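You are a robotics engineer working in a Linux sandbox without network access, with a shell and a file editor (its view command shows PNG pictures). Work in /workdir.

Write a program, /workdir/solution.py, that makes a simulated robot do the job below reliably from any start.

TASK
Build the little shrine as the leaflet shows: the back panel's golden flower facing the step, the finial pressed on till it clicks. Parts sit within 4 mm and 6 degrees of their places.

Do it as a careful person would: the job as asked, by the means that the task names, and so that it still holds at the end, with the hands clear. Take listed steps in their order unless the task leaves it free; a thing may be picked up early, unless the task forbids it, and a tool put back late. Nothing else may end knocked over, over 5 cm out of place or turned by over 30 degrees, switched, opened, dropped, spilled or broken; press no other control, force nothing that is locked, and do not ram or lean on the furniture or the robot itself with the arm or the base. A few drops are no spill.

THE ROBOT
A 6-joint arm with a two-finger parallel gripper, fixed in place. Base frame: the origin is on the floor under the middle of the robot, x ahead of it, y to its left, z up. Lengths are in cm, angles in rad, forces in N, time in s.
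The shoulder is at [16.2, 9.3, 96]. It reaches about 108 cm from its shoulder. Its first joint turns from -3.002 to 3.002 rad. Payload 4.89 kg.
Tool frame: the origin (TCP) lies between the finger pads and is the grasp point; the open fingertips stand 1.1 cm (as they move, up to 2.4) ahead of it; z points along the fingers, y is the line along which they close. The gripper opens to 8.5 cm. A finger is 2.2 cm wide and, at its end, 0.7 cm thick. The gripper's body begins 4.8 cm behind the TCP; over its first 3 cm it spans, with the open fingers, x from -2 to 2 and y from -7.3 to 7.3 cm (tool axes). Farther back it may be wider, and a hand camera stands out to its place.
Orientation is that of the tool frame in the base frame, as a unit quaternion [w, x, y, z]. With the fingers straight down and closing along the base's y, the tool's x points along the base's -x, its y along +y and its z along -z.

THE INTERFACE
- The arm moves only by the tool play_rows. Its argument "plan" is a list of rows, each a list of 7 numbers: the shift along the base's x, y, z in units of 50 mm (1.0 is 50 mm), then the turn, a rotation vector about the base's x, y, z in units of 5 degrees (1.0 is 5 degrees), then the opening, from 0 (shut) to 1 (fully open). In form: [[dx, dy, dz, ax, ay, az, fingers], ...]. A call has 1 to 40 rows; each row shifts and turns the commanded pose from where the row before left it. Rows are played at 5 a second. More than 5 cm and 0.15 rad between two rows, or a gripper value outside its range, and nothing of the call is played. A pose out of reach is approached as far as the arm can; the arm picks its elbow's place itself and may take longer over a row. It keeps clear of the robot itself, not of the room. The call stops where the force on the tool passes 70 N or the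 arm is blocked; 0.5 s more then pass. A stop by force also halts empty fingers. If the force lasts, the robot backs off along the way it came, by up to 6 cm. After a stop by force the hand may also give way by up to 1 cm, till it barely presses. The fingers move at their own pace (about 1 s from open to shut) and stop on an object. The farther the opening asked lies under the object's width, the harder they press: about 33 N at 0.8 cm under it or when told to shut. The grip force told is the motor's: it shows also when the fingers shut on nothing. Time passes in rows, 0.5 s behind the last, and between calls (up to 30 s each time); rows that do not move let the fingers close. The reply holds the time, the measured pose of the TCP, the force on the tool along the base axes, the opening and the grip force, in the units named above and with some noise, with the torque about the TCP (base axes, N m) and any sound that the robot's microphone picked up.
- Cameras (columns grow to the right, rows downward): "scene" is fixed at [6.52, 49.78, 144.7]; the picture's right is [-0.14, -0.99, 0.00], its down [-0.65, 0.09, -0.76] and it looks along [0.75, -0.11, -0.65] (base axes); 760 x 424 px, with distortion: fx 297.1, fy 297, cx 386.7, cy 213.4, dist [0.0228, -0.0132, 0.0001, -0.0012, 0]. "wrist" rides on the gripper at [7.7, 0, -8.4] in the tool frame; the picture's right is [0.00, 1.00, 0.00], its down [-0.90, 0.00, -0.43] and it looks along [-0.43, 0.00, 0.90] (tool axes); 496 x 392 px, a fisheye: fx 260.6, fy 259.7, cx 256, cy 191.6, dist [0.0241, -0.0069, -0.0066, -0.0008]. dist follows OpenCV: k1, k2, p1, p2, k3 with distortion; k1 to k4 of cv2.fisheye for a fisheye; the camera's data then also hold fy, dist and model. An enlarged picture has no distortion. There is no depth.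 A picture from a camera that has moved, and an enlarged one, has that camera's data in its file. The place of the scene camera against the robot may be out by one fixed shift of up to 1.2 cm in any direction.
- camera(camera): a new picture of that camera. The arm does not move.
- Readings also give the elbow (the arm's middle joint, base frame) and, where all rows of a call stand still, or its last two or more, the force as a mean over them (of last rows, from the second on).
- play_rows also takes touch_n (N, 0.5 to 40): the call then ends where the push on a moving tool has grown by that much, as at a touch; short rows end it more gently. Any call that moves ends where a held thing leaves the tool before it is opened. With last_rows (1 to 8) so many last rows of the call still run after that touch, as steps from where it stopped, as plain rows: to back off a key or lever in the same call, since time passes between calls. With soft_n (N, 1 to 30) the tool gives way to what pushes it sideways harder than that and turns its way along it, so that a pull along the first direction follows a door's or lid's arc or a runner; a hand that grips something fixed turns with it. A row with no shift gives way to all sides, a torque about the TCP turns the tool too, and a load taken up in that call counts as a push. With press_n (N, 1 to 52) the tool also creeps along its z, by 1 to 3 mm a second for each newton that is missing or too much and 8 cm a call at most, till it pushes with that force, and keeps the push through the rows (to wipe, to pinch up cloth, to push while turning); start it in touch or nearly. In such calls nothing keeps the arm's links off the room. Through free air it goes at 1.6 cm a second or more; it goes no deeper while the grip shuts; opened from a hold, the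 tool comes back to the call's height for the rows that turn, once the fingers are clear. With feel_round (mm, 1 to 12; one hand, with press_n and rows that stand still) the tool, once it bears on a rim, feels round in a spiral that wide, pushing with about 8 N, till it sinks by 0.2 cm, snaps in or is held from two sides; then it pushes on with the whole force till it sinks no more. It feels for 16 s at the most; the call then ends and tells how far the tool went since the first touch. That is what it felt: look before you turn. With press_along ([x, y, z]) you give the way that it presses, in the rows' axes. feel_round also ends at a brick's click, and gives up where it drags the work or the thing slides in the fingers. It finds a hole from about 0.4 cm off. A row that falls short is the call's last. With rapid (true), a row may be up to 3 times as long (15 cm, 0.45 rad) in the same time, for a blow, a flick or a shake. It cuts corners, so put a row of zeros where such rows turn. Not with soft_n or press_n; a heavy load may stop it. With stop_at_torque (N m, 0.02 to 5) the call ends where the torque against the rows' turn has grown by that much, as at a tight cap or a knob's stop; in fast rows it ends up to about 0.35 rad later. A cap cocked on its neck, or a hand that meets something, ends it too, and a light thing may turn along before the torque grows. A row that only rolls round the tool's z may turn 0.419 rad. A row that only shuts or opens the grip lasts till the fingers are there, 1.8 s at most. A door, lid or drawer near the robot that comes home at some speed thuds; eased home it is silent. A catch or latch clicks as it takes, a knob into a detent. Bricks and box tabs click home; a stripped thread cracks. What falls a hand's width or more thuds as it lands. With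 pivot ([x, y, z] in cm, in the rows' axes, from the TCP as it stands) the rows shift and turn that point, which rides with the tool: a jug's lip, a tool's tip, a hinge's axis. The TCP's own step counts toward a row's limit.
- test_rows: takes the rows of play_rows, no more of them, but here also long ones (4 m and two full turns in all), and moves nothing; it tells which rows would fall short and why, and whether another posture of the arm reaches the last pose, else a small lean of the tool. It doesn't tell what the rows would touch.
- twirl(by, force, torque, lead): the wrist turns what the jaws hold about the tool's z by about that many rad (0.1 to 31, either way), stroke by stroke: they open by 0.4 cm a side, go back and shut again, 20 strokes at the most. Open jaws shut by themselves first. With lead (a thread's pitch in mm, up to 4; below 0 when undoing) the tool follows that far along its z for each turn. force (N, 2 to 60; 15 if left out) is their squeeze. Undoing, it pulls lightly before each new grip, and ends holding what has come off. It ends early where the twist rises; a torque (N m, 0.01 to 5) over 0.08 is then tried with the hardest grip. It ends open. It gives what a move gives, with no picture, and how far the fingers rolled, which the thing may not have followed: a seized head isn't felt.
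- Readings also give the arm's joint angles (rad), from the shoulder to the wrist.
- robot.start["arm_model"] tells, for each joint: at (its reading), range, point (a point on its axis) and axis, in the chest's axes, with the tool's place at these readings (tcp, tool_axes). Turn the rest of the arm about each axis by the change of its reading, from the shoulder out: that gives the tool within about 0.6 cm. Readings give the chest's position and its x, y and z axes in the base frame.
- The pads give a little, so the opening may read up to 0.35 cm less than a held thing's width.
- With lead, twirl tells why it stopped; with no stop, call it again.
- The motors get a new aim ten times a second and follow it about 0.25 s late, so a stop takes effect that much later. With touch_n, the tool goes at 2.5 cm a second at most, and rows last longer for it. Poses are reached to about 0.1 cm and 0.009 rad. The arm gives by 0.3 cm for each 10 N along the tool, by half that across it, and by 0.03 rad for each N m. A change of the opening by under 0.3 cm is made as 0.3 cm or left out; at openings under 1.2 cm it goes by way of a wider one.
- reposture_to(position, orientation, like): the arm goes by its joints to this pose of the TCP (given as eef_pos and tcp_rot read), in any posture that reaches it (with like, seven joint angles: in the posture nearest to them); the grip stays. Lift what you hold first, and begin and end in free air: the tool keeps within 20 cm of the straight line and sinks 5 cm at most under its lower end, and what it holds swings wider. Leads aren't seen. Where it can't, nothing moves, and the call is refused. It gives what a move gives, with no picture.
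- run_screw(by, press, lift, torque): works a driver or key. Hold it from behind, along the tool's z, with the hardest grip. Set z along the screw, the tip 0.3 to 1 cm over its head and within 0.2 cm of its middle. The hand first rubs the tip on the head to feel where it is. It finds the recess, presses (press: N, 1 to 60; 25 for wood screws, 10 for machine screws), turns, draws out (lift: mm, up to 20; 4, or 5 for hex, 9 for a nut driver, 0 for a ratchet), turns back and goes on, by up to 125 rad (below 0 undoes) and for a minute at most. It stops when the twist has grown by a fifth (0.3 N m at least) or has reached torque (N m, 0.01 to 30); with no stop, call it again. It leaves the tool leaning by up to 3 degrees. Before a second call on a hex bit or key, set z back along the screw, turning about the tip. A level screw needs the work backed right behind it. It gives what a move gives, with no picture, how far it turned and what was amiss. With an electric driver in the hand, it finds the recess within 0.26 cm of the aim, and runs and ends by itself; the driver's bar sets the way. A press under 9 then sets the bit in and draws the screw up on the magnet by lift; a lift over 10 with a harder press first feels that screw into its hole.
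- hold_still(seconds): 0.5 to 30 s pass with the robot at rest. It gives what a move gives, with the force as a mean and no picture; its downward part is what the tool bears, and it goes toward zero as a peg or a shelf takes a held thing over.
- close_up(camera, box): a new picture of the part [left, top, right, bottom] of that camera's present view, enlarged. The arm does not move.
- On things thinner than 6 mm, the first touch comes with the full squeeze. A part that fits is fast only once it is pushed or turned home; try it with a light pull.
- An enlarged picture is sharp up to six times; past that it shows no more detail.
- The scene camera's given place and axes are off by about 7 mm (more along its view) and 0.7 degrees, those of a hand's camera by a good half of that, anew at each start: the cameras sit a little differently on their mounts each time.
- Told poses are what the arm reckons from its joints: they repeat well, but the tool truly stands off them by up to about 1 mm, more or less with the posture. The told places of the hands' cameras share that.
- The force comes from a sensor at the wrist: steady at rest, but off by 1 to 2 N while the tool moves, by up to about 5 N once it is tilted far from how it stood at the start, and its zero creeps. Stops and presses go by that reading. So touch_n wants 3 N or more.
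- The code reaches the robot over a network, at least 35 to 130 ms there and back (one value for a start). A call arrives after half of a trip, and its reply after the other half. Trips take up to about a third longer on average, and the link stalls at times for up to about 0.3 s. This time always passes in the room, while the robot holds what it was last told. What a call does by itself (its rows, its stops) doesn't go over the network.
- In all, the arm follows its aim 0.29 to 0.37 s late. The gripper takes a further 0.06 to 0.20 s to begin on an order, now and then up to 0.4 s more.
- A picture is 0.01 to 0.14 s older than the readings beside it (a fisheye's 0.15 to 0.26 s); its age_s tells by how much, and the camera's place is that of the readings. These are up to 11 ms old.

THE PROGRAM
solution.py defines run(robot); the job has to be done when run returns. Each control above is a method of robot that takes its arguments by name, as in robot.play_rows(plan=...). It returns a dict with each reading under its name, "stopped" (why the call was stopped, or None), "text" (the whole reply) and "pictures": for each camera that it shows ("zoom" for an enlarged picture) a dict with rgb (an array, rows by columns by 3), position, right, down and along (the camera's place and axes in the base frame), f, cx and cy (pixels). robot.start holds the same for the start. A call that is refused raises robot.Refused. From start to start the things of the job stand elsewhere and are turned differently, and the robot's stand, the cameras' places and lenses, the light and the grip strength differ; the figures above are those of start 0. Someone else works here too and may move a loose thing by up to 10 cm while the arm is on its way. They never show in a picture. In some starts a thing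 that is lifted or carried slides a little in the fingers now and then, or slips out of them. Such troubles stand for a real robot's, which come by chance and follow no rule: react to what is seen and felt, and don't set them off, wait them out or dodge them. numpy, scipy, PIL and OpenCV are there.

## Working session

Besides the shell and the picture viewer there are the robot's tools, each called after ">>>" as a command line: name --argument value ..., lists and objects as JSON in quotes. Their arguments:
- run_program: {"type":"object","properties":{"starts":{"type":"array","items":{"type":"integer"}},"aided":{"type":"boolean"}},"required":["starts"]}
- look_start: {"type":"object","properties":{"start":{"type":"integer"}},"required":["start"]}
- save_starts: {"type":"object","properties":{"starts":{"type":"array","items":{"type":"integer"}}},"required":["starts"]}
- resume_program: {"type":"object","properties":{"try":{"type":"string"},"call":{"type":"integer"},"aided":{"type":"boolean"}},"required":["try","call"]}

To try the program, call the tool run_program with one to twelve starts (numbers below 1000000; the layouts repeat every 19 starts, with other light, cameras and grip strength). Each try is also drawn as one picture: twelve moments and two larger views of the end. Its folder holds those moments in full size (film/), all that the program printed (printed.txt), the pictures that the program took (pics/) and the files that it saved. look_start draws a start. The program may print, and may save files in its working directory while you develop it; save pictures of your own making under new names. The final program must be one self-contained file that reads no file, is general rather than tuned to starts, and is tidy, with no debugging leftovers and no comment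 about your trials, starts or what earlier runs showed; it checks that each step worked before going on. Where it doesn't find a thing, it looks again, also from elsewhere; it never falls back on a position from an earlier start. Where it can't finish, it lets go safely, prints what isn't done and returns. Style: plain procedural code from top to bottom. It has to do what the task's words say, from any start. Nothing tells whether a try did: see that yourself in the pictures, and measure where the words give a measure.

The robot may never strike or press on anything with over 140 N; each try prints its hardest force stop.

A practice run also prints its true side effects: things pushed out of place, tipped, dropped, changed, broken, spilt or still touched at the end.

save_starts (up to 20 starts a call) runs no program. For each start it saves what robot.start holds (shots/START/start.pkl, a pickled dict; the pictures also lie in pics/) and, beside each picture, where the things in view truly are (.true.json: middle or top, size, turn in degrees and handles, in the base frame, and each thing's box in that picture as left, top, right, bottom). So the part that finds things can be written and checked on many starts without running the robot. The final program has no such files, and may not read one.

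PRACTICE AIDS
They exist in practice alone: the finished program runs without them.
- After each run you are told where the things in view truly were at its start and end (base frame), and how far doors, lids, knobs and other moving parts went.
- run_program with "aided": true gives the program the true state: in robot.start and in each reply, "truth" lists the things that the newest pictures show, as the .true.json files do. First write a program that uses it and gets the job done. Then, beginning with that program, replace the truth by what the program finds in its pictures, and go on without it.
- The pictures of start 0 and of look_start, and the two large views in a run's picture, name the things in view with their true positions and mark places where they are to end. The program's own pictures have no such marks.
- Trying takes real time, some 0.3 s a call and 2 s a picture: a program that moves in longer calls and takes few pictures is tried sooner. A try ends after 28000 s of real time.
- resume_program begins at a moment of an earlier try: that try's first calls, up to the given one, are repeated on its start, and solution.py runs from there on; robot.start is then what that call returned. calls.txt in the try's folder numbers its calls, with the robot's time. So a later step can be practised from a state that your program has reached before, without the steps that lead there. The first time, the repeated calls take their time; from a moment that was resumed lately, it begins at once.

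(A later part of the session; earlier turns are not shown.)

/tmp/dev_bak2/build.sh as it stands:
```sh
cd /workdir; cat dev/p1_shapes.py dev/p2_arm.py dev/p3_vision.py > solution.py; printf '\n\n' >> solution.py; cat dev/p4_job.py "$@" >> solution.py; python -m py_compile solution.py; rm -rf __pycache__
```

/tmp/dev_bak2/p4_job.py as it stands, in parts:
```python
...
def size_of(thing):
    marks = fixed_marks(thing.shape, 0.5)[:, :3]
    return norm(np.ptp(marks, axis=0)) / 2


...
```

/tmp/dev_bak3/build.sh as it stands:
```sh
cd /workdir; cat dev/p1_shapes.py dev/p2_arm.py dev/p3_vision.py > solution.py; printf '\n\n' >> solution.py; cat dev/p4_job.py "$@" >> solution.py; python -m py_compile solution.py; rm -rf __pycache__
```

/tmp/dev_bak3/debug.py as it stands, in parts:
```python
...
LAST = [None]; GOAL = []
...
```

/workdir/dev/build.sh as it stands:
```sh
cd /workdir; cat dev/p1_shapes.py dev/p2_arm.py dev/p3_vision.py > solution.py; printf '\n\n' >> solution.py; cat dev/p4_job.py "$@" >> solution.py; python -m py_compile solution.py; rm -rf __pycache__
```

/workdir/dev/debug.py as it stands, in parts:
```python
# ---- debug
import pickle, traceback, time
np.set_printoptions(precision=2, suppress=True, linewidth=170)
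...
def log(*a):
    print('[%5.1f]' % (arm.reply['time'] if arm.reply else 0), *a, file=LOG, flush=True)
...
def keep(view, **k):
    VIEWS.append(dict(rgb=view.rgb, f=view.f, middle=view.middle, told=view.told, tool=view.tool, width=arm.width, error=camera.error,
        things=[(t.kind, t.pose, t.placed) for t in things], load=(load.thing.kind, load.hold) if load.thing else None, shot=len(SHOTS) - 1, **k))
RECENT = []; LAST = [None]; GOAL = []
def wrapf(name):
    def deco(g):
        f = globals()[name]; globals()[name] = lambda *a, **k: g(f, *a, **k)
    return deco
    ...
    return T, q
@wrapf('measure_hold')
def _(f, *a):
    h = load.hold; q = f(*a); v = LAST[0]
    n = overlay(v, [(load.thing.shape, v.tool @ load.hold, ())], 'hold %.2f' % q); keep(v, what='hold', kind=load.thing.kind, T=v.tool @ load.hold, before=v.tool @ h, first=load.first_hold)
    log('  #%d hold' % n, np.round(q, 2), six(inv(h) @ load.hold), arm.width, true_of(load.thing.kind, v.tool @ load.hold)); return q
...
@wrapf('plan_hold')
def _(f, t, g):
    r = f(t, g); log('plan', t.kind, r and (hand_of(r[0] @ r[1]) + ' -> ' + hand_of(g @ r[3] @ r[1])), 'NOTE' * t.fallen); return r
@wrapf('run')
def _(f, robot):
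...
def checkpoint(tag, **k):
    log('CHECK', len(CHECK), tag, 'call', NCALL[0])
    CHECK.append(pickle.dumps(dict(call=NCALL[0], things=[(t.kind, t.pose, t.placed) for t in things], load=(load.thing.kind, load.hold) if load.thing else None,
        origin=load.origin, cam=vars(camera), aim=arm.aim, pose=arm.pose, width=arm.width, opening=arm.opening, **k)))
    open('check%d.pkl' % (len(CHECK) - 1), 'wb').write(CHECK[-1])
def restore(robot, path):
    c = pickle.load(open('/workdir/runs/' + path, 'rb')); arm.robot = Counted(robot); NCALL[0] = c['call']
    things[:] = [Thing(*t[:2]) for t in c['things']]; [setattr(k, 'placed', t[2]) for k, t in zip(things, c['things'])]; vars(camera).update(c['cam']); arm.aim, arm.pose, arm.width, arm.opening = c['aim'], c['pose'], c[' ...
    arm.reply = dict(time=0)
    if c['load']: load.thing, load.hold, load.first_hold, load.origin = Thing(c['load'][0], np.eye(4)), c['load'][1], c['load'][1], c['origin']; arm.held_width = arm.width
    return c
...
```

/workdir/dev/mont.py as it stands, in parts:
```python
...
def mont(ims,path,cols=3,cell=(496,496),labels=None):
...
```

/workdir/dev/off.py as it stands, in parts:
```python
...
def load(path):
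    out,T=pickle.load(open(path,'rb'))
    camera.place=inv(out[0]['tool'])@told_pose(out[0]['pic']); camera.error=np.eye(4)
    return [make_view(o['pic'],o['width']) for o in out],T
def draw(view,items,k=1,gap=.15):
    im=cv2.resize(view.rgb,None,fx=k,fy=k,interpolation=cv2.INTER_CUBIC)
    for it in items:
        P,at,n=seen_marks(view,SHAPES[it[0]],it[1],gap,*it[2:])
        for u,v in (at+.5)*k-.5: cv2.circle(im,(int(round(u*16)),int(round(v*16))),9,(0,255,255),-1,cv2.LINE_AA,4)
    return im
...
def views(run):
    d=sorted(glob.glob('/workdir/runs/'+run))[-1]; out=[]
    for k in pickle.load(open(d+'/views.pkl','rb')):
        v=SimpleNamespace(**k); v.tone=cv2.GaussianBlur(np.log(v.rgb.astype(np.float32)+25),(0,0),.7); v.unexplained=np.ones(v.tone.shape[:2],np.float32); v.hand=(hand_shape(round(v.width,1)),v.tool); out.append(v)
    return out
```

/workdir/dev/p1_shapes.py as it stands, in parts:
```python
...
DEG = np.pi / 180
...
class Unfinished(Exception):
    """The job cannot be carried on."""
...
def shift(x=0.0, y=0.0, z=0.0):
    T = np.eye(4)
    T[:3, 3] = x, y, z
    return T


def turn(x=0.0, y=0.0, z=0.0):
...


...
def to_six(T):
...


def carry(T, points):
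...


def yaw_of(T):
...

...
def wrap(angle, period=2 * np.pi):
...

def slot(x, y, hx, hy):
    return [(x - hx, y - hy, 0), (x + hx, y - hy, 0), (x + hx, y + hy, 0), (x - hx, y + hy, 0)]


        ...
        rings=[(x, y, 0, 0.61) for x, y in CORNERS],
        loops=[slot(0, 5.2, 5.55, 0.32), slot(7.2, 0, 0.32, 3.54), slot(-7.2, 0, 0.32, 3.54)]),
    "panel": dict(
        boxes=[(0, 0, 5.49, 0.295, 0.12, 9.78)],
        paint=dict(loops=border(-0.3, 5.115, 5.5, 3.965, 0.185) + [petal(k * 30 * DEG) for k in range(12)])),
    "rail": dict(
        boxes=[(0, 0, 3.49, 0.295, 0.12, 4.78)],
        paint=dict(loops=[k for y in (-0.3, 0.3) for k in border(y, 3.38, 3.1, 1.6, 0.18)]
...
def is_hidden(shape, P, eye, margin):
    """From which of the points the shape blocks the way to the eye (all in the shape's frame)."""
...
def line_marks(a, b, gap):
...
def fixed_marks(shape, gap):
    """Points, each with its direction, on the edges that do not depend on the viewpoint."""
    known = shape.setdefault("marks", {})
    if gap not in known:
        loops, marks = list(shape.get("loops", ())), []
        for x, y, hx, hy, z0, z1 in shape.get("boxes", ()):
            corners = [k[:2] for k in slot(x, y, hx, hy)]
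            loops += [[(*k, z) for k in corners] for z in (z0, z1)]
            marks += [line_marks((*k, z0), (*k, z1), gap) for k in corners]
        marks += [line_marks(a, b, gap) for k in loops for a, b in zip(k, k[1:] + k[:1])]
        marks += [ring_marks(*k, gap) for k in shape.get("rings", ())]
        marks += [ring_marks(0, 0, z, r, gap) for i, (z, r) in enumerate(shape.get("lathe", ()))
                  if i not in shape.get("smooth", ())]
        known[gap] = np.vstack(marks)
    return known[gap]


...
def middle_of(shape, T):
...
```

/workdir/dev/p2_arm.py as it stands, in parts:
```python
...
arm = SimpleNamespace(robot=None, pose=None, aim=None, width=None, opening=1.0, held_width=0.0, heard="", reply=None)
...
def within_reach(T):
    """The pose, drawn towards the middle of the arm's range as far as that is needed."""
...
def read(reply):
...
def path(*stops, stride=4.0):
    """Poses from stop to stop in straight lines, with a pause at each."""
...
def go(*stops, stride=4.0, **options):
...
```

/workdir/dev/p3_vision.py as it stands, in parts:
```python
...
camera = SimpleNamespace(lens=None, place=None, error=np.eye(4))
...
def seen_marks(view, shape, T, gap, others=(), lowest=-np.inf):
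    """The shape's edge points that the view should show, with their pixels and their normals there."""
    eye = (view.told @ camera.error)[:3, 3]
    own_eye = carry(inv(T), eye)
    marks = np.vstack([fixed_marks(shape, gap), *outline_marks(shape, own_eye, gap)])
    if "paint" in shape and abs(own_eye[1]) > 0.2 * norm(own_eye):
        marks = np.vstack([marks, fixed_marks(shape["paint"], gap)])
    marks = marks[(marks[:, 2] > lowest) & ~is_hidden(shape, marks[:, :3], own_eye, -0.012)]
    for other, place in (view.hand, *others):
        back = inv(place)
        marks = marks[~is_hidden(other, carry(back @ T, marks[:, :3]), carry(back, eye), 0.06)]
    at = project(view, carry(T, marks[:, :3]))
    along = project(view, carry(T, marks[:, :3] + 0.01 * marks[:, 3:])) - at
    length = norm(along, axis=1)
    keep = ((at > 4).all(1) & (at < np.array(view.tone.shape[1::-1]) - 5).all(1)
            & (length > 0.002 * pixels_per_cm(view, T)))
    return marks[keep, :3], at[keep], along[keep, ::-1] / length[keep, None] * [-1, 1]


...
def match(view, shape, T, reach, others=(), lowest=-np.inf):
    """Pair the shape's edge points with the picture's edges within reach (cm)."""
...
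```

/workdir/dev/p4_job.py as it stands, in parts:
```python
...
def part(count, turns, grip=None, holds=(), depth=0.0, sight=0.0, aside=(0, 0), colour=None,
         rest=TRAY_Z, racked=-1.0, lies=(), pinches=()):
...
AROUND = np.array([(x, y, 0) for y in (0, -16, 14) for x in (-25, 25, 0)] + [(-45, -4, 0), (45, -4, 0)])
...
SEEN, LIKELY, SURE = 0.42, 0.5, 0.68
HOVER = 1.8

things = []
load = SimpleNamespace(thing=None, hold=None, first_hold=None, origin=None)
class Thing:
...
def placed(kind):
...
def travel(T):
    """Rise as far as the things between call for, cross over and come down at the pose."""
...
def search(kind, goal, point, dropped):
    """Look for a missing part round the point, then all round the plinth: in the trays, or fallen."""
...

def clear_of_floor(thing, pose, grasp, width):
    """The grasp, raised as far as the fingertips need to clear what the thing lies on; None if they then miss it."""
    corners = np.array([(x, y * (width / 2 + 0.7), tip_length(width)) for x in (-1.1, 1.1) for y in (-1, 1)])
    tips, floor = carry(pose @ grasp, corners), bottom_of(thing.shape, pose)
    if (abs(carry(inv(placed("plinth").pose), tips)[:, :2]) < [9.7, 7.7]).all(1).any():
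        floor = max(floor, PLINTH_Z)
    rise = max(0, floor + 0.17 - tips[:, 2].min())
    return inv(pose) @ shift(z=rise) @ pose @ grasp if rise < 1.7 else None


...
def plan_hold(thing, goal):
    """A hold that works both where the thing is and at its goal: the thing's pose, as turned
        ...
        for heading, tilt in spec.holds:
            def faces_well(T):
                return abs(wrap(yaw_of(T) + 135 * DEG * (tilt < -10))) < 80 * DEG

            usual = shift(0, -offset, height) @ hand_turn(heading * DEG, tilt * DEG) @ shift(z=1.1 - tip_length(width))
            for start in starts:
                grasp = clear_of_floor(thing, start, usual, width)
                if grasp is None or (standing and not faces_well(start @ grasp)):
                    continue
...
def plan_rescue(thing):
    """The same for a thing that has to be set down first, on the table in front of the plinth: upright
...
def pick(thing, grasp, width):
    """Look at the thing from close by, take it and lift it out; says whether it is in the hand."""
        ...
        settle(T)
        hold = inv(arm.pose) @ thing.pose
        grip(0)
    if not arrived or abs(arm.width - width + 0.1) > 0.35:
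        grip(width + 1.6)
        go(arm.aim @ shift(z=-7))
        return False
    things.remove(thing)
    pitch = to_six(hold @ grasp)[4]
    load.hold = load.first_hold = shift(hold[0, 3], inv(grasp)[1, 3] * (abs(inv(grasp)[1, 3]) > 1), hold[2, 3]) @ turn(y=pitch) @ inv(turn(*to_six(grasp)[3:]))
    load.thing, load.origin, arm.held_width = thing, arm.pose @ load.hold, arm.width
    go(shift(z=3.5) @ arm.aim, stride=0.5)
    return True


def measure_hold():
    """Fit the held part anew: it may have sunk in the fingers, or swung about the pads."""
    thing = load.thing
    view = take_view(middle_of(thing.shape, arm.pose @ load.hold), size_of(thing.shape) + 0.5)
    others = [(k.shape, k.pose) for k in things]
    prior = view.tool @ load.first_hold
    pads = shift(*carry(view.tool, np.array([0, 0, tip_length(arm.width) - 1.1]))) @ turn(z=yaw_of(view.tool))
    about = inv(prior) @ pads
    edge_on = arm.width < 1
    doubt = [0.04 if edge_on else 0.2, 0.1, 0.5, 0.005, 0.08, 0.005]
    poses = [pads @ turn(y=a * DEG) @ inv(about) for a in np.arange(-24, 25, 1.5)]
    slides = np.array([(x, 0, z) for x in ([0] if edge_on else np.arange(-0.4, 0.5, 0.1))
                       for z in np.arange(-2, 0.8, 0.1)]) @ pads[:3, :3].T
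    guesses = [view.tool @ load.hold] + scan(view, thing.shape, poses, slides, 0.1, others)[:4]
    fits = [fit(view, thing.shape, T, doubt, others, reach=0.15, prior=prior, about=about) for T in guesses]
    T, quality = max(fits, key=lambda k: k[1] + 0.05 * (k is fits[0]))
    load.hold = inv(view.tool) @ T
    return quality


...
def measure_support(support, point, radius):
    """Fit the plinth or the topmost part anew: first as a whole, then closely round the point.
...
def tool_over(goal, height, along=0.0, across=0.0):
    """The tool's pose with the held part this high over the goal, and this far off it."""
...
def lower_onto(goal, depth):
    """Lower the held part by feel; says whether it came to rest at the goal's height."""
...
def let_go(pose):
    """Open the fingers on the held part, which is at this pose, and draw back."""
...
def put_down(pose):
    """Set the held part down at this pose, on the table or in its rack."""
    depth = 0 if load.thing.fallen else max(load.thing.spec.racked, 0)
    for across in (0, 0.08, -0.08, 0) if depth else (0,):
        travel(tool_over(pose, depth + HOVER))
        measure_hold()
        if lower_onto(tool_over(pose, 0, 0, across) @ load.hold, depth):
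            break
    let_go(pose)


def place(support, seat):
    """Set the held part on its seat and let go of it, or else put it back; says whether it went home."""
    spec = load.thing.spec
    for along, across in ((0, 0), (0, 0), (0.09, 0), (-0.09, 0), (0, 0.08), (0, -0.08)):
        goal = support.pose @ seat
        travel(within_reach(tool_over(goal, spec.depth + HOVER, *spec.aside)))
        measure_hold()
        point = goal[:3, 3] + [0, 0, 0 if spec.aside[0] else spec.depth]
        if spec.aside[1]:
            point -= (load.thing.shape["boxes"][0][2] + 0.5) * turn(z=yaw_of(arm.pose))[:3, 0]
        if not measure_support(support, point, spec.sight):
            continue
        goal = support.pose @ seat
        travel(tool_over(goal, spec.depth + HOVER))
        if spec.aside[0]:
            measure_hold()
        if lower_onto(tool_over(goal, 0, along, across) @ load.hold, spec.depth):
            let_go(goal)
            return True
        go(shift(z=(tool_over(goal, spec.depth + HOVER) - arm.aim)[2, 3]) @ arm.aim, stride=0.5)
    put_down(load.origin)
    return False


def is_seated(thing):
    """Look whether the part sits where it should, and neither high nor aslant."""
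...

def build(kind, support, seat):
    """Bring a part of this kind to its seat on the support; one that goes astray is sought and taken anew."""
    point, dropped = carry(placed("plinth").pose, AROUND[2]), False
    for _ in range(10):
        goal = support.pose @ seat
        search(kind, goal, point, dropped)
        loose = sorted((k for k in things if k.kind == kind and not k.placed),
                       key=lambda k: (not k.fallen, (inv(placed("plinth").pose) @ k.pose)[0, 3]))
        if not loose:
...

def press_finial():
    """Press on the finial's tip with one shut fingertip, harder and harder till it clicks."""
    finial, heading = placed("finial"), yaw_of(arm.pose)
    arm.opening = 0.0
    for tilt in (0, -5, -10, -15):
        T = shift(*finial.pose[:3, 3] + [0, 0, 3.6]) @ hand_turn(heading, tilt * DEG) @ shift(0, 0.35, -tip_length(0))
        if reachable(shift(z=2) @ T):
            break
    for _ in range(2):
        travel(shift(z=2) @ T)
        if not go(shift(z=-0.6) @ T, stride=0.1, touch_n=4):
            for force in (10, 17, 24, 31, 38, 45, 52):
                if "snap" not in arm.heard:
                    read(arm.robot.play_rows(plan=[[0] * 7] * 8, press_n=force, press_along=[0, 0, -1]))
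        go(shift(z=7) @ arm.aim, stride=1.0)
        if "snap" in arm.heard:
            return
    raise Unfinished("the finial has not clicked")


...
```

View /tmp/a.png

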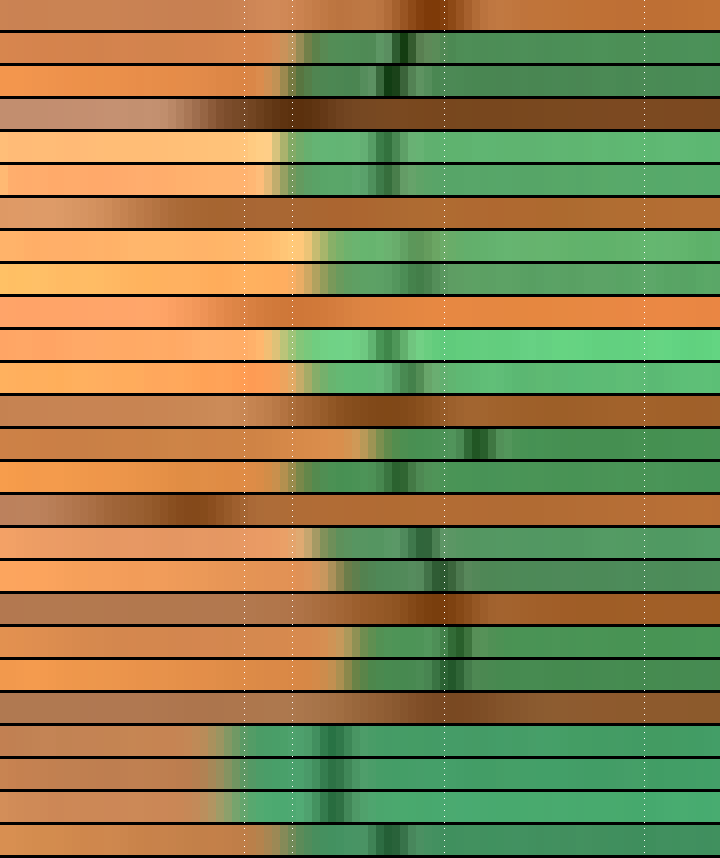

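```bash
cd /workdir && python - <<'E'
import sys; sys.path.insert(0,'dev'); from ed import sub
sub('p1_shapes.py','''def slot(x, y, hx, hy):
    return [(x - hx, y - hy, 0), (x + hx, y - hy, 0), (x + hx, y + hy, 0), (x - hx, y + hy, 0)]
''','''def oblong(x, y, hx, hy, z=0.0):
    return [(x - hx, y - hy, z), (x + hx, y - hy, z), (x + hx, y + hy, z), (x - hx, y + hy, z)]
''')
sub('p1_shapes.py','loops=[slot(0, 5.2, 5.55, 0.32), slot(7.2, 0, 0.32, 3.54), slot(-7.2, 0, 0.32, 3.54)]','loops=[oblong(0, 5.2, 5.55, 0.32), oblong(7.2, 0, 0.32, 3.54), oblong(-7.2, 0, 0.32, 3.54)]')
sub('p1_shapes.py','boxes=[(0, 0, 5.49, 0.295, 0.12, 9.78)],','boxes=[(0, 0, 5.49, 0.295, 0.12, 9.78)], loops=[oblong(0, 0, 5.49, 0.295, 0.38)],')
sub('p1_shapes.py','boxes=[(0, 0, 3.49, 0.295, 0.12, 4.78)],','boxes=[(0, 0, 3.49, 0.295, 0.12, 4.78)], loops=[oblong(0, 0, 3.49, 0.295, 0.38)],')
sub('p1_shapes.py','''            corners = [k[:2] for k in slot(x, y, hx, hy)]
            loops += [[(*k, z) for k in corners] for z in (z0, z1)]
            marks += [line_marks((*k, z0), (*k, z1), gap) for k in corners]
''','''            loops += [oblong(x, y, hx, hy, z0), oblong(x, y, hx, hy, z1)]
            marks += [line_marks(a, b, gap) for a, b in zip(*loops[-2:])]
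''')
E
cat > /tmp/e3.py <<'E'
exec(open('/workdir/dev/off.py').read()); exec(open('/workdir/dev/p4_job.py').read())
import os
for d in sorted(glob.glob('/workdir/runs/01[789]_*')):
    row=[]
    for v in views(os.path.basename(d)):
        if v.what=='hold' and v.kind in('rail','panel'):
            camera.error=v.error; things[:]=[Thing(*t[:2]) for t in v.things]
            load.thing=Thing(v.kind,v.T); load.first_hold=v.first; load.hold=inv(v.tool)@v.before; arm.width=v.width; arm.pose=v.tool
            take_view=lambda *a:v
            q=measure_hold(); T=v.tool@v.first
            s=np.sign(carry(inv(T),v.told[:3,3])[0])
            a=to_six(inv(T)@v.T); b=to_six(inv(T)@v.tool@load.hold)
            row.append('%s %.2f,%.2f->%.2f,%.2f q%.2f'%(v.kind[0],-s*a[0],a[2],-s*b[0],b[2],q))
    print(d[14:],' | '.join(row))
E
python /tmp/e3.py
```

```text
017_start1 p 0.07,-0.00->0.07,0.00 q0.85 | r -0.00,-0.00->-0.01,0.00 q0.91 | r -0.01,-0.01->-0.02,-0.01 q0.92
017_start3 p 0.03,0.03->-0.07,0.07 q0.82 | r -0.05,0.05->0.00,0.01 q0.85 | r -0.05,0.05->-0.04,0.05 q0.89
017_start4 p 0.03,-0.02->0.04,-0.02 q0.76 | r 0.06,-0.04->0.05,-0.03 q0.84 | r 0.07,-0.04->0.05,-0.03 q0.85
017_start9 p -0.06,0.03->-0.05,0.02 q0.68 | r -0.02,0.01->-0.03,0.01 q0.91 | r 0.04,-0.02->0.03,-0.01 q0.91
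018_start3 r 0.07,-0.01->0.07,-0.01 q0.93 | r 0.07,0.01->0.07,0.02 q0.74 | r 0.07,0.02->0.07,0.02 q0.75 | r 0.08,0.02->0.07,0.02 q0.74 | r 0.08,0.02->0.07,0.02 q0.74 | r 0.06,0.03->0.06,0.03 q0.74 | r 0.06,0.02->0.06,0.02 q0.75 | r 0.13,-0.45->0.04,-0.62 q0.82 | r 0.24,-1.38->0.37,-1.09 q0.86 | r 0.21,-1.72->0.22,-1.72 q0.77 | r 0.08,-1.69->-0.07,-1.76 q0.94
019_start2 p 0.01,0.02->0.02,0.02 q0.87 | r 0.08,0.10->0.07,0.10 q0.86 | r 0.00,-0.01->0.00,-0.01 q0.89
019_start5 p -0.04,-0.00->-0.03,-0.00 q0.84 | r 0.03,-0.02->0.02,-0.02 q0.90 | r 0.06,-0.02->0.06,-0.02 q0.89
019_start6 p 0.04,0.05->0.05,0.05 q0.86 | r 0.06,0.02->0.06,0.02 q0.89 | r 0.06,0.04->0.05,0.05 q0.89
019_start8 p 0.07,-0.02->0.07,-0.02 q0.63 | r 0.08,-0.05->0.07,-0.05 q0.78 | r 0.07,-0.03->0.07,-0.03 q0.76 | r 0.07,-0.04->0.06,-0.04 q0.77 | r -0.01,0.00->-0.02,0.00 q0.83
```

```bash
cd /workdir && cat > /tmp/e4.py <<'E'
exec(open('/workdir/dev/off.py').read()); exec(open('/workdir/dev/p4_job.py').read())
ims=[]
for run,shot in (('019_start8',10),('018_start3',7),('018_start3',29)):
    v=[k for k in views(run) if k.shot==shot and k.what=='hold'][0]
    camera.error=v.error; things[:]=[Thing(*t[:2]) for t in v.things]
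    load.thing=Thing(v.kind,v.T); load.first_hold=v.first; load.hold=inv(v.tool)@v.before; arm.width=v.width; arm.pose=v.tool
    take_view=lambda *a:v
    f0=fit
    def fit(*a,**k):
        r=f0(*a,**k); print('  ',to_six(inv(v.tool@v.first)@a[2])[[0,2,4]]*[1,1,57.3],'->',to_six(inv(v.tool@v.first)@r[0])[[0,2,4]]*[1,1,57.3],round(r[1],2)); return r
    print(run,shot); measure_hold(); fit=f0
    ims+= [Image.fromarray(draw(v,[('rail',T)],2,.125)[:,300:700]) for T in (v.tool@v.first,v.tool@load.hold)]
mont(ims,'/tmp/a.png',cols=6,cell=(330,820))
E
sed -i '1a from PIL import Image' /tmp/e4.py; python /tmp/e4.py
```

```text
019_start8 10
   [-0. -0. -0.] -> [ 0.071 -0.047 -0.536] 0.78
   [-0.001 -0.1   -0.   ] -> [-0.049 -0.006 -0.043] 0.8
   [ 0.089 -0.099 -1.5  ] -> [-0.004 -0.039 -0.696] 0.81
   [ 0.179 -0.195 -3.   ] -> [-0.004 -0.039 -0.696] 0.81
   [-0.091 -0.199  1.5  ] -> [-0.058 -0.147  1.05 ] 0.77
018_start3 7
   [-0.  0.  0.] -> [ 0.07   0.018 -0.939] 0.74
   [0. 0. 0.] -> [ 0.07   0.018 -0.939] 0.74
   [ 0.09  0.1  -1.5 ] -> [ 0.069  0.02  -0.935] 0.79
   [-0.09  -0.098  1.5  ] -> [-0.105 -0.078  1.704] 0.76
   [ 0.271 -0.193 -4.5  ] -> [ 0.177 -0.099 -3.613] 0.65
018_start3 29
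   [-0. -0.  0.] -> [ 0.033  0.068 -0.553] 0.58
   [ 0.353 -1.084 -6.   ] -> [ 0.365 -1.093 -6.389] 0.86
   [-0.706 -0.52  12.001] -> [-0.666 -0.527 11.329] 0.69
   [ 0.442 -1.074 -7.501] -> [ 0.413 -1.122 -7.236] 0.85
   [-0.531 -0.354  9.001] -> [-0.51  -0.325  8.654] 0.62
```

View /tmp/a.png

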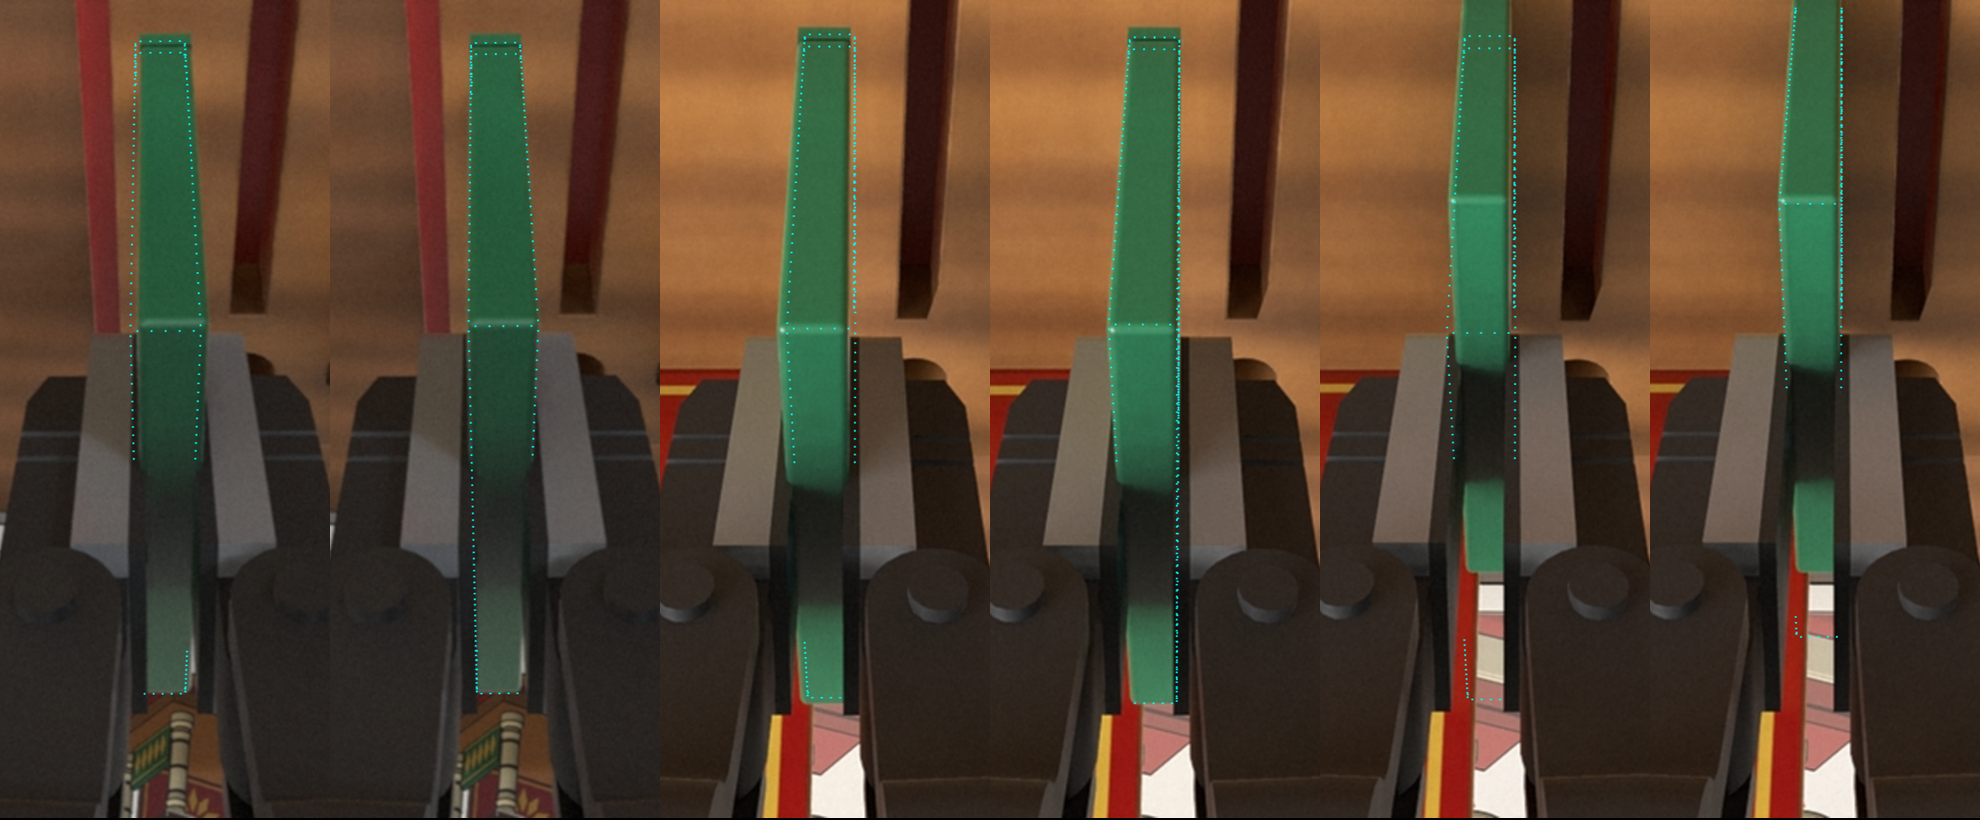

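```bash
cd /workdir && cat > dev/exp.py <<'E'


def run(robot):
    c = restore(robot, '019_start8/check3.pkl'); read(robot.start); arm.aim = arm.pose
    try:
        support, seat = placed('plinth'), c['seat']; spec = load.thing.spec
        goal = support.pose @ seat
        travel(within_reach(tool_over(goal, spec.depth + HOVER, *spec.aside))); measure_hold()
        point = goal[:3, 3] + [0, 0, spec.depth] - 4 * turn(z=yaw_of(arm.pose))[:3, 0]
        measure_support(support, point, spec.sight); goal = support.pose @ seat
        for along, across in ((0, 0), (-.2, 0), (.5, 0), (.15, .25), (.15, -.25), (0.15, 0), (.3, 0)):
            travel(tool_over(goal, spec.depth + HOVER))
            R = turn(z=yaw_of(arm.pose))[:3, :3]
            F0, M0 = np.array(arm.reply['contact_force']), np.array(arm.reply['wrist_torque'])
            lower_onto(tool_over(goal, 0, along, across) @ load.hold, spec.depth)
            F, M = (np.array(arm.reply['contact_force']) - F0) @ R, (np.array(arm.reply['wrist_torque']) - M0) @ R
            log('TRY', along, across, 'F', F, 'M', M * 100, F0 @ R, M0 @ R * 100, (arm.pose @ load.hold - arm.pose)[:3, 3] @ R)
            go(shift(z=(tool_over(goal, spec.depth + HOVER) - arm.aim)[2, 3]) @ arm.aim, stride=0.5)
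    except Exception: log(traceback.format_exc()[-1500:]); print('EXC')
    log('end', time.process_time()); pickle.dump(VIEWS, open('views.pkl', 'wb'))
E
sh dev/build.sh dev/debug.py dev/exp.py
```

```text
(no output)
```

>>> resume_program --try "019_start8" --call 63 --aided true

```text
start 8: the program ran to its end; ended at 191 s after 42 calls; force stops 0; side effects: shrine rail is still touched; picture: runs/020_start8/film.png
truly, at the start (base frame, cm): shrine plinth middle [86.9, 9.7, 75.5], turned -44.0 degrees; shrine pillar middle [60.1, 32.4, 80.9], turned -40.0 degrees; shrine pillar middle [63.6, 29.5, 80.9], turned -40.0 degrees; shrine pillar middle [67.0, 26.6, 80.9], turned -40.0 degrees; shrine pillar middle [70.5, 23.7, 80.9], turned -40.0 degrees; green side rail middle [56.8, 24.1, 76.9], turned 50.0 degrees; green side rail middle [62.9, 18.9, 76.9], turned 50.0 degrees; painted back panel middle [70.4, 34.1, 79.4], turned -40.0 degrees; shrine roof middle [107.5, -5.9, 76.6], turned -45.0 degrees; square tower tier middle [93.9, -10.6, 75.9], turned -45.0 degrees; ribbed tower dome middle [98.6, -15.4, 76.2], turned -45.0 degrees; small tower finial middle [102.8, -19.7, 76.3], turned -45.0 degrees; shrine pillar tray middle [64.3, 26.9, 74.9], turned -40.0 degrees
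truly, at the end (base frame, cm): shrine plinth middle [86.9, 9.7, 75.5], turned -44.0 degrees; shrine pillar middle [60.1, 32.4, 80.9], turned -40.0 degrees; shrine pillar middle [63.6, 29.5, 80.9], turned -40.0 degrees; shrine pillar middle [67.0, 26.6, 80.9], turned -40.0 degrees; shrine pillar middle [70.5, 23.7, 80.9], turned -40.0 degrees; green side rail middle [92.8, 5.5, 81.2], turned 46.0 degrees; green side rail middle [62.9, 18.9, 76.9], turned 50.0 degrees; painted back panel middle [91.2, 14.1, 80.5], turned -44.0 degrees; shrine roof middle [107.5, -5.9, 76.6], turned -45.0 degrees; square tower tier middle [93.9, -10.6, 75.9], turned -45.0 degrees; ribbed tower dome middle [98.6, -15.4, 76.2], turned -45.0 degrees; small tower finial middle [102.8, -19.7, 76.3], turned -45.0 degrees; shrine roof tray middle [104.1, -9.3, 74.6], turned -45.0 degrees; little shrine leaflet middle [106.5, 29.2, 87.3], turned -55.0 degrees; shrine pillar tray middle [64.3, 26.9, 74.9], turned -40.0 degrees
```

```bash
cd /workdir && grep -E "TRY|lowered|hold|Err" runs/020*/log.txt | cut -c1-170
```

```text
[117.5]   #0 hold 0.77 (0.07 0.08 -0.05|-0.0 -0.5 0.2) 0.61 true-est [-0.25 -0.22  0.12] tilt 0/1
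[125.6]    lowered False (-0.01 -0.01 1.26|-0.1 -0.1 0.2) NOTE
[125.6] TRY 0 0 F [-0.14  0.28  0.9 ] M [-5.62  4.29  0.  ] [ 0.35 -0.78  0.9 ] [12.09  7.67  2.  ] [ 0.38  0.07 -4.76]
[139.0]    lowered False (0.04 0.04 1.27|-0.3 0.1 0.1) NOTE
[139.0] TRY -0.2 0 F [0.5  0.34 1.  ] M [-4.86  5.04  0.  ] [ 0.34 -0.5   0.1 ] [5.04 4.86 0.  ] [ 0.36  0.06 -4.76]
[149.7]    lowered False (0.01 -0.06 1.32|-0.2 -0.2 -0.4) NOTE
[149.7] TRY 0.5 0 F [-0.56  0.15  1.  ] M [-5.68 -1.32 -1.  ] [ 0.98 -0.72  0.4 ] [12.26 14.66  1.  ] [ 0.39  0.06 -4.76]
[158.8]    lowered False (-0.04 -0.04 1.30|0.2 -0.2 0.2) NOTE
[158.8] TRY 0.15 0.25 F [-1.05  0.51  0.6 ] M [ -8.03 -14.72  -1.  ] [ 0.77 -0.65  0.6 ] [ 8.72 14.    1.  ] [ 0.39  0.1  -4.76]
[168.1]    lowered False (0.02 0.00 1.32|0.3 -0.5 0.1) NOTE
[168.1] TRY 0.15 -0.25 F [-0.43 -0.28  1.2 ] M [ 4.23 -1.45  3.  ] [ 0.56 -0.57  0.2 ] [8.56 9.84 0.  ] [ 0.41  0.11 -4.76]
[178.7]    lowered True (-0.01 0.01 -0.09|0.2 -0.1 -0.3) 
[178.7] TRY 0.15 0 F [-0.4   1.42  1.7 ] M [ -3.11 -15.5    2.  ] [ 0.42 -0.43  0.1 ] [5.76 5.55 1.  ] [ 0.38  0.09 -4.76]
[188.7]    lowered False (-0.08 -0.02 1.19|0.0 0.0 0.2) NOTE
[188.7] TRY 0.3 0 F [-0.71 -0.41  0.5 ] M [ 5.66 -0.1   3.  ] [0.29 0.14 0.3 ] [-2.03  4.99 -3.  ] [ 0.37  0.08 -4.76]
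```

```bash
cd /workdir && python - <<'E'
import sys; sys.path.insert(0,'dev'); from ed import sub
sub('p3_vision.py','''    marks = marks[(marks[:, 2] > lowest) & ~is_hidden(shape, marks[:, :3], own_eye, -0.012)]
''','''    marks = marks[(marks[:, 2] > lowest) & (marks[:, 2] < shape.get("highest", np.inf))]
    marks = marks[~is_hidden(shape, marks[:, :3], own_eye, -0.012)]
''')
E
cat > /tmp/e3.py <<'E'
exec(open('/workdir/dev/off.py').read()); exec(open('/workdir/dev/p4_job.py').read())
import os
for d in sorted(glob.glob('/workdir/runs/01[6789]_*')):
    row=[]
    for v in views(os.path.basename(d)):
        if v.what=='hold' and v.kind in('rail','panel') and hasattr(v,'first'):
            camera.error=v.error; things[:]=[Thing(*t[:2]) for t in v.things]
            load.thing=Thing(v.kind,v.T); load.first_hold=v.first; load.hold=inv(v.tool)@v.before; arm.width=v.width; arm.pose=v.tool
            take_view=lambda *a:v
            q=measure_hold(); T=v.tool@v.first
            s=np.sign(carry(inv(T),v.told[:3,3])[0])
            A=v.tool@load.hold; foot=dict(load.thing.shape,highest=2.0)
            r=[fit(v,foot,A@shift(x),[.3,.1,1e-4,1e-5,1e-5,1e-5],reach=.05) for x in (0,-.16,-.08,.08,.16)]
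            B,q2=max(r,key=lambda k:k[1])
            a=to_six(inv(T)@A); b=to_six(inv(T)@B)
            row.append('%s %.2f->%.2f y%.2f q%.2f/%.2f'%(v.kind[0],-s*a[0],-s*b[0],b[1]-a[1],r[0][1],q2))
    print(d[14:],' | '.join(row[:7]))
E
python /tmp/e3.py
```

```text
016_start0 p -0.02->-0.02 y-0.00 q0.73/0.73 | r 0.08->0.09 y0.00 q0.87/0.88 | r 0.05->0.08 y0.00 q0.87/0.87
016_start9 p -0.10->-0.11 y-0.01 q0.63/0.63 | r 0.04->0.07 y-0.00 q0.90/0.91 | r 0.04->0.07 y-0.00 q0.89/0.89 | r 0.04->0.07 y-0.00 q0.89/0.89 | r 0.04->0.07 y-0.00 q0.89/0.89 | r 0.03->0.03 y-0.00 q0.91/0.91 | r 0.04->0.07 y-0.00 q0.89/0.89
017_start1 p 0.07->0.07 y-0.00 q0.75/0.75 | r -0.01->-0.01 y0.00 q0.86/0.86 | r -0.02->-0.02 y0.00 q0.86/0.86
017_start3 p -0.07->-0.09 y0.00 q0.92/0.92 | r 0.00->-0.02 y-0.00 q0.89/0.89 | r -0.04->-0.05 y-0.00 q0.90/0.90
017_start4 p 0.04->-0.10 y0.00 q0.56/0.63 | r 0.05->0.08 y0.00 q0.80/0.81 | r 0.05->0.09 y0.00 q0.79/0.81
017_start9 p -0.05->-0.05 y0.00 q0.63/0.63 | r -0.03->-0.04 y-0.00 q0.87/0.87 | r 0.03->0.06 y0.00 q0.85/0.87
018_start3 r 0.07->0.08 y0.00 q0.91/0.91 | r 0.07->-0.07 y0.01 q0.75/0.89 | r 0.07->-0.08 y0.00 q0.76/0.90 | r 0.07->-0.07 y0.00 q0.76/0.90 | r 0.07->-0.07 y0.00 q0.76/0.90 | r 0.06->-0.09 y0.00 q0.76/0.90 | r 0.06->-0.08 y0.00 q0.75/0.88
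019_start2 p 0.02->0.02 y0.00 q0.79/0.79 | r 0.07->0.10 y-0.00 q0.85/0.85 | r 0.00->0.01 y-0.00 q0.84/0.84
019_start5 p -0.03->-0.11 y0.00 q0.67/0.80 | r 0.02->0.05 y0.00 q0.86/0.86 | r 0.06->0.07 y0.00 q0.86/0.86
019_start6 p 0.05->0.05 y0.00 q0.80/0.80 | r 0.06->0.10 y-0.00 q0.86/0.88 | r 0.05->0.08 y-0.00 q0.86/0.88
019_start8 p 0.07->0.09 y0.02 q0.67/0.67 | r 0.07->-0.03 y-0.00 q0.72/0.86 | r 0.07->-0.03 y-0.00 q0.72/0.87 | r 0.06->-0.04 y-0.00 q0.72/0.87 | r -0.02->-0.03 y-0.00 q0.83/0.84
```

```bash
cd /workdir && python - <<'E'
import sys,re; sys.path.insert(0,'dev'); from ed import sub
sub('p4_job.py','''    pitch = to_six(hold @ grasp)[4]
    load.hold = load.first_hold = shift(hold[0, 3], inv(grasp)[1, 3] * (abs(inv(grasp)[1, 3]) > 1), hold[2, 3]) @ turn(y=pitch) @ inv(turn(*to_six(grasp)[3:]))
    load.thing, load.origin, arm.held_width = thing, arm.pose @ load.hold, arm.width
''','''    x, _, z, _, pitch, _ = to_six(hold @ grasp)
    load.hold = load.first_hold = shift(x, 0, z) @ turn(y=pitch) @ inv(grasp)
    load.thing, load.origin = thing, arm.pose @ load.hold
    arm.held_width, arm.heard = arm.width, ""
''')
sub('p4_job.py','''def measure_hold():
    """Fit the held part anew: it may have sunk in the fingers, or swung about the pads."""
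    thing = load.thing
    view = take_view(middle_of(thing.shape, arm.pose @ load.hold), size_of(thing.shape) + 0.5)
    others = [(k.shape, k.pose) for k in things]
''','''def fit_hold():
    """Fit the held part anew: it may have sunk in the fingers, or swung about the pads."""
    thing = load.thing
    view = take_view(middle_of(thing.shape, arm.pose @ load.hold) - [0, 0, 0.5], size_of(thing.shape) + 0.5)
    others = [(k.shape, k.pose) for k in things]
''')
sub('p4_job.py','''    T, quality = max(fits, key=lambda k: k[1] + 0.05 * (k is fits[0]))
    load.hold = inv(view.tool) @ T
    return quality
''','''    T = max(fits, key=lambda k: k[1] + 0.05 * (k is fits[0]))[0]
    if edge_on:
        foot = dict(thing.shape, highest=2.0)
        T = max((fit(view, foot, T @ shift(x), [0.3, 0.1, 1e-4, 1e-5, 1e-5, 1e-5], reach=0.05)
                 for x in (0, -0.08, 0.08, -0.16, 0.16)), key=lambda k: k[1])[0]
    load.hold = inv(view.tool) @ T


def measure_hold():
    """Find out how the part lies in the fingers, twice if it has slid far; says whether it has slid at all."""
    before = load.hold
    fit_hold()
    if norm((load.hold - before)[:3, 3]) > 0.4:
        fit_hold()
    return norm((load.hold - before)[:3, 3]) > 0.2
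''')
sub('p4_job.py','''    for along, across in ((0, 0), (0, 0), (0.09, 0), (-0.09, 0), (0, 0.08), (0, -0.08)):
        goal = support.pose @ seat
        travel(within_reach(tool_over(goal, spec.depth + HOVER, *spec.aside)))
        measure_hold()
''','''    misses = 0
    for _ in NUDGES:
        goal = support.pose @ seat
        travel(within_reach(tool_over(goal, spec.depth + HOVER, *spec.aside)))
        if measure_hold():
            misses = 0
''')
sub('p4_job.py','''        if lower_onto(tool_over(goal, 0, along, across) @ load.hold, spec.depth):
            let_go(goal)
            return True
''','''        if lower_onto(tool_over(goal, 0, *NUDGES[misses]) @ load.hold, spec.depth):
            let_go(goal)
            return True
        misses += 1
''')
sub('p4_job.py','''HOVER = 1.8
''','''HOVER = 1.8
NUDGES = [(0, 0), (0.11, 0), (-0.11, 0), (0, 0), (0, 0.1), (0, -0.1), (0.22, 0), (-0.22, 0)]
''')
sub('p4_job.py','''    for across in (0, 0.08, -0.08, 0) if depth else (0,):
        travel(tool_over(pose, depth + HOVER))
        measure_hold()
        if lower_onto(tool_over(pose, 0, 0, across) @ load.hold, depth):
''','''    for nudge in NUDGES if depth else NUDGES[:1]:
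        travel(tool_over(pose, depth + HOVER))
        measure_hold()
        if lower_onto(tool_over(pose, 0, *nudge) @ load.hold, depth):
''')
sub('p4_job.py','''            def faces_well(T):
                return abs(wrap(yaw_of(T) + 135 * DEG * (tilt < -10))) < 80 * DEG

''','')
sub('p4_job.py','''def clear_of_floor(''','''def faces_well(T):
    """Whether the hand comes from the robot's side or, with the camera on top, from the plinth's front."""
    heading = yaw_of(placed("plinth").pose) - 90 * DEG if T[2, 0] > 0.2 else 0
    return abs(wrap(yaw_of(T) - heading)) < 80 * DEG


def clear_of_floor(''')
s=open('dev/p4_job.py').read()
a=s.index('def build(kind'); b=s.index('def press_finial')
s=s[:a]+'''def bring_home(thing, support, seat):
    """One go at a part. One that lies too badly to be taken to its seat is only set down better."""
    plan = plan_hold(thing, support.pose @ seat)
    if plan:
        thing.pose, grasp, width, end = plan
        if pick(thing, grasp, width) and place(support, seat @ end):
            thing.placed = is_seated(thing)
            thing.fallen = not thing.placed
        return
    plan, thing.fallen = thing.fallen and plan_rescue(thing), True
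    if plan:
        thing.pose, grasp, width, target = plan
        if pick(thing, grasp, width):
            put_down(target)


def build(kind, support, seat):
    """Bring a part of this kind to its seat on the support; one that goes astray is sought and taken anew."""
    plinth = placed("plinth")
    point, dropped = carry(plinth.pose, AROUND[2]), False
    for _ in range(10):
        goal = support.pose @ seat
        search(kind, goal, point, dropped)
        loose = sorted((k for k in things if k.kind == kind and not k.placed),
                       key=lambda k: (not k.fallen, (inv(plinth.pose) @ k.pose)[0, 3]))
        if not loose:
            raise Unfinished(f"no {kind} is to be found")
        thing = next((k for k in loose if k.fallen or plan_hold(k, goal)), loose[0])
        try:
            bring_home(thing, support, seat)
        except Slipped:
            thing.pose, thing.fallen = arm.pose @ load.hold, True
            load.thing, arm.held_width = None, 0.0
        if thing.placed:
            return
        things[:] = [k for k in things if k is not thing]
        point, dropped = middle_of(thing.shape, thing.pose), thing.fallen
    raise Unfinished(f"the {kind} could not be brought home")


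'''+s[b:]
open('dev/p4_job.py','w').write(s)
sub('debug.py','''@wrapf('measure_hold')
def _(f, *a):
    h = load.hold; q = f(*a); v = LAST[0]
''','''@wrapf('fit_hold')
def _(f, *a):
    h = load.hold; f(*a); v = LAST[0]; q = match(v, load.thing.shape, v.tool @ load.hold, 0, [(k.shape, k.pose) for k in things]).quality
''')
sub('debug.py','''def _(f, t, g):
    r = f(t, g); log('plan',''','''def _(f, t, g):
    r = f(t, g)
    if t.fallen or not r or sys._getframe(2).f_code.co_name == 'bring_home': log('plan',''')
sub('debug.py','import pickle, traceback, time','import pickle, traceback, time, sys')
sub('debug.py','things=[(t.kind, t.pose, t.placed) for t in things], load=(load.thing.kind, load.hold) if load.thing else None,\n        origin','things=[(t.kind, t.pose, t.placed, t.fallen) for t in things], load=(load.thing.kind, load.hold) if load.thing else None,\n        origin')
sub('debug.py',"[setattr(k, 'placed', t[2]) for k, t in zip(things, c['things'])];","[vars(k).update(placed=t[2], fallen=len(t) > 3 and t[3]) for k, t in zip(things, c['things'])];")
E
cat > dev/drop.py <<'E'


# ---- practice drops
import os
START = int(os.getcwd().split('start')[-1]); RNG = np.random.default_rng(START); DROP = []; PLACES = [0]
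WHICH = [(1, 4, 8, 10), (2, 5, 7, 9), (3, 8, 9, 10), (6, 7, 10), (0,)][START // 1000 % 5]
@wrapf('place')
def _(f, support, seat):
    n = sum(k.placed for k in things) - 1
    if n in WHICH and n not in PLACES[1:]: PLACES.append(n); DROP.append(RNG.uniform(0.0, 1.15))
    return f(support, seat)
@wrapf('play')
def _(f, poses, **k):
    if DROP and load.thing and len(poses) > 4:
        s = DROP.pop(); n = int(np.clip(s * (len(poses) - 3), 1, len(poses) - 3)); f(poses[:n], **k)
        T = arm.pose @ load.hold
        log('NOTE DROP', load.thing.kind, '%.2f' % s, 'at', carry(inv(placed('plinth').pose), T[:3, 3]).round(1))
        arm.robot.play_rows(plan=[[0] * 6 + [min(1, (arm.width + 1.2) / 8.5)]] * 4); read(arm.robot.play_rows(plan=[[0] * 6 + [min(1, (arm.width + 1.2) / 8.5)]] * 3))
        arm.opening = min(1, arm.width / 8.5); arm.aim = arm.pose
        checkpoint('drop ' + load.thing.kind)
        raise Slipped
    return f(poses, **k)
E
sh dev/build.sh dev/debug.py dev/drop.py; cat dev/build.sh; python -c "
for s in (11,13,14,16,18): print(s,[next(n for n in range(k*1000+20,k*1000+50) if n%19==s) for k in range(5)])"
```

```text
cd /workdir; cat dev/p1_shapes.py dev/p2_arm.py dev/p3_vision.py > solution.py; printf '\n\n' >> solution.py; cat dev/p4_job.py "$@" >> solution.py; python -m py_compile solution.py; rm -rf __pycache__
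11 [30, 1037, 2025, 3032, 4020]
13 [32, 1020, 2027, 3034, 4022]
14 [33, 1021, 2028, 3035, 4023]
16 [35, 1023, 2030, 3037, 4025]
18 [37, 1025, 2032, 3020, 4027]
```

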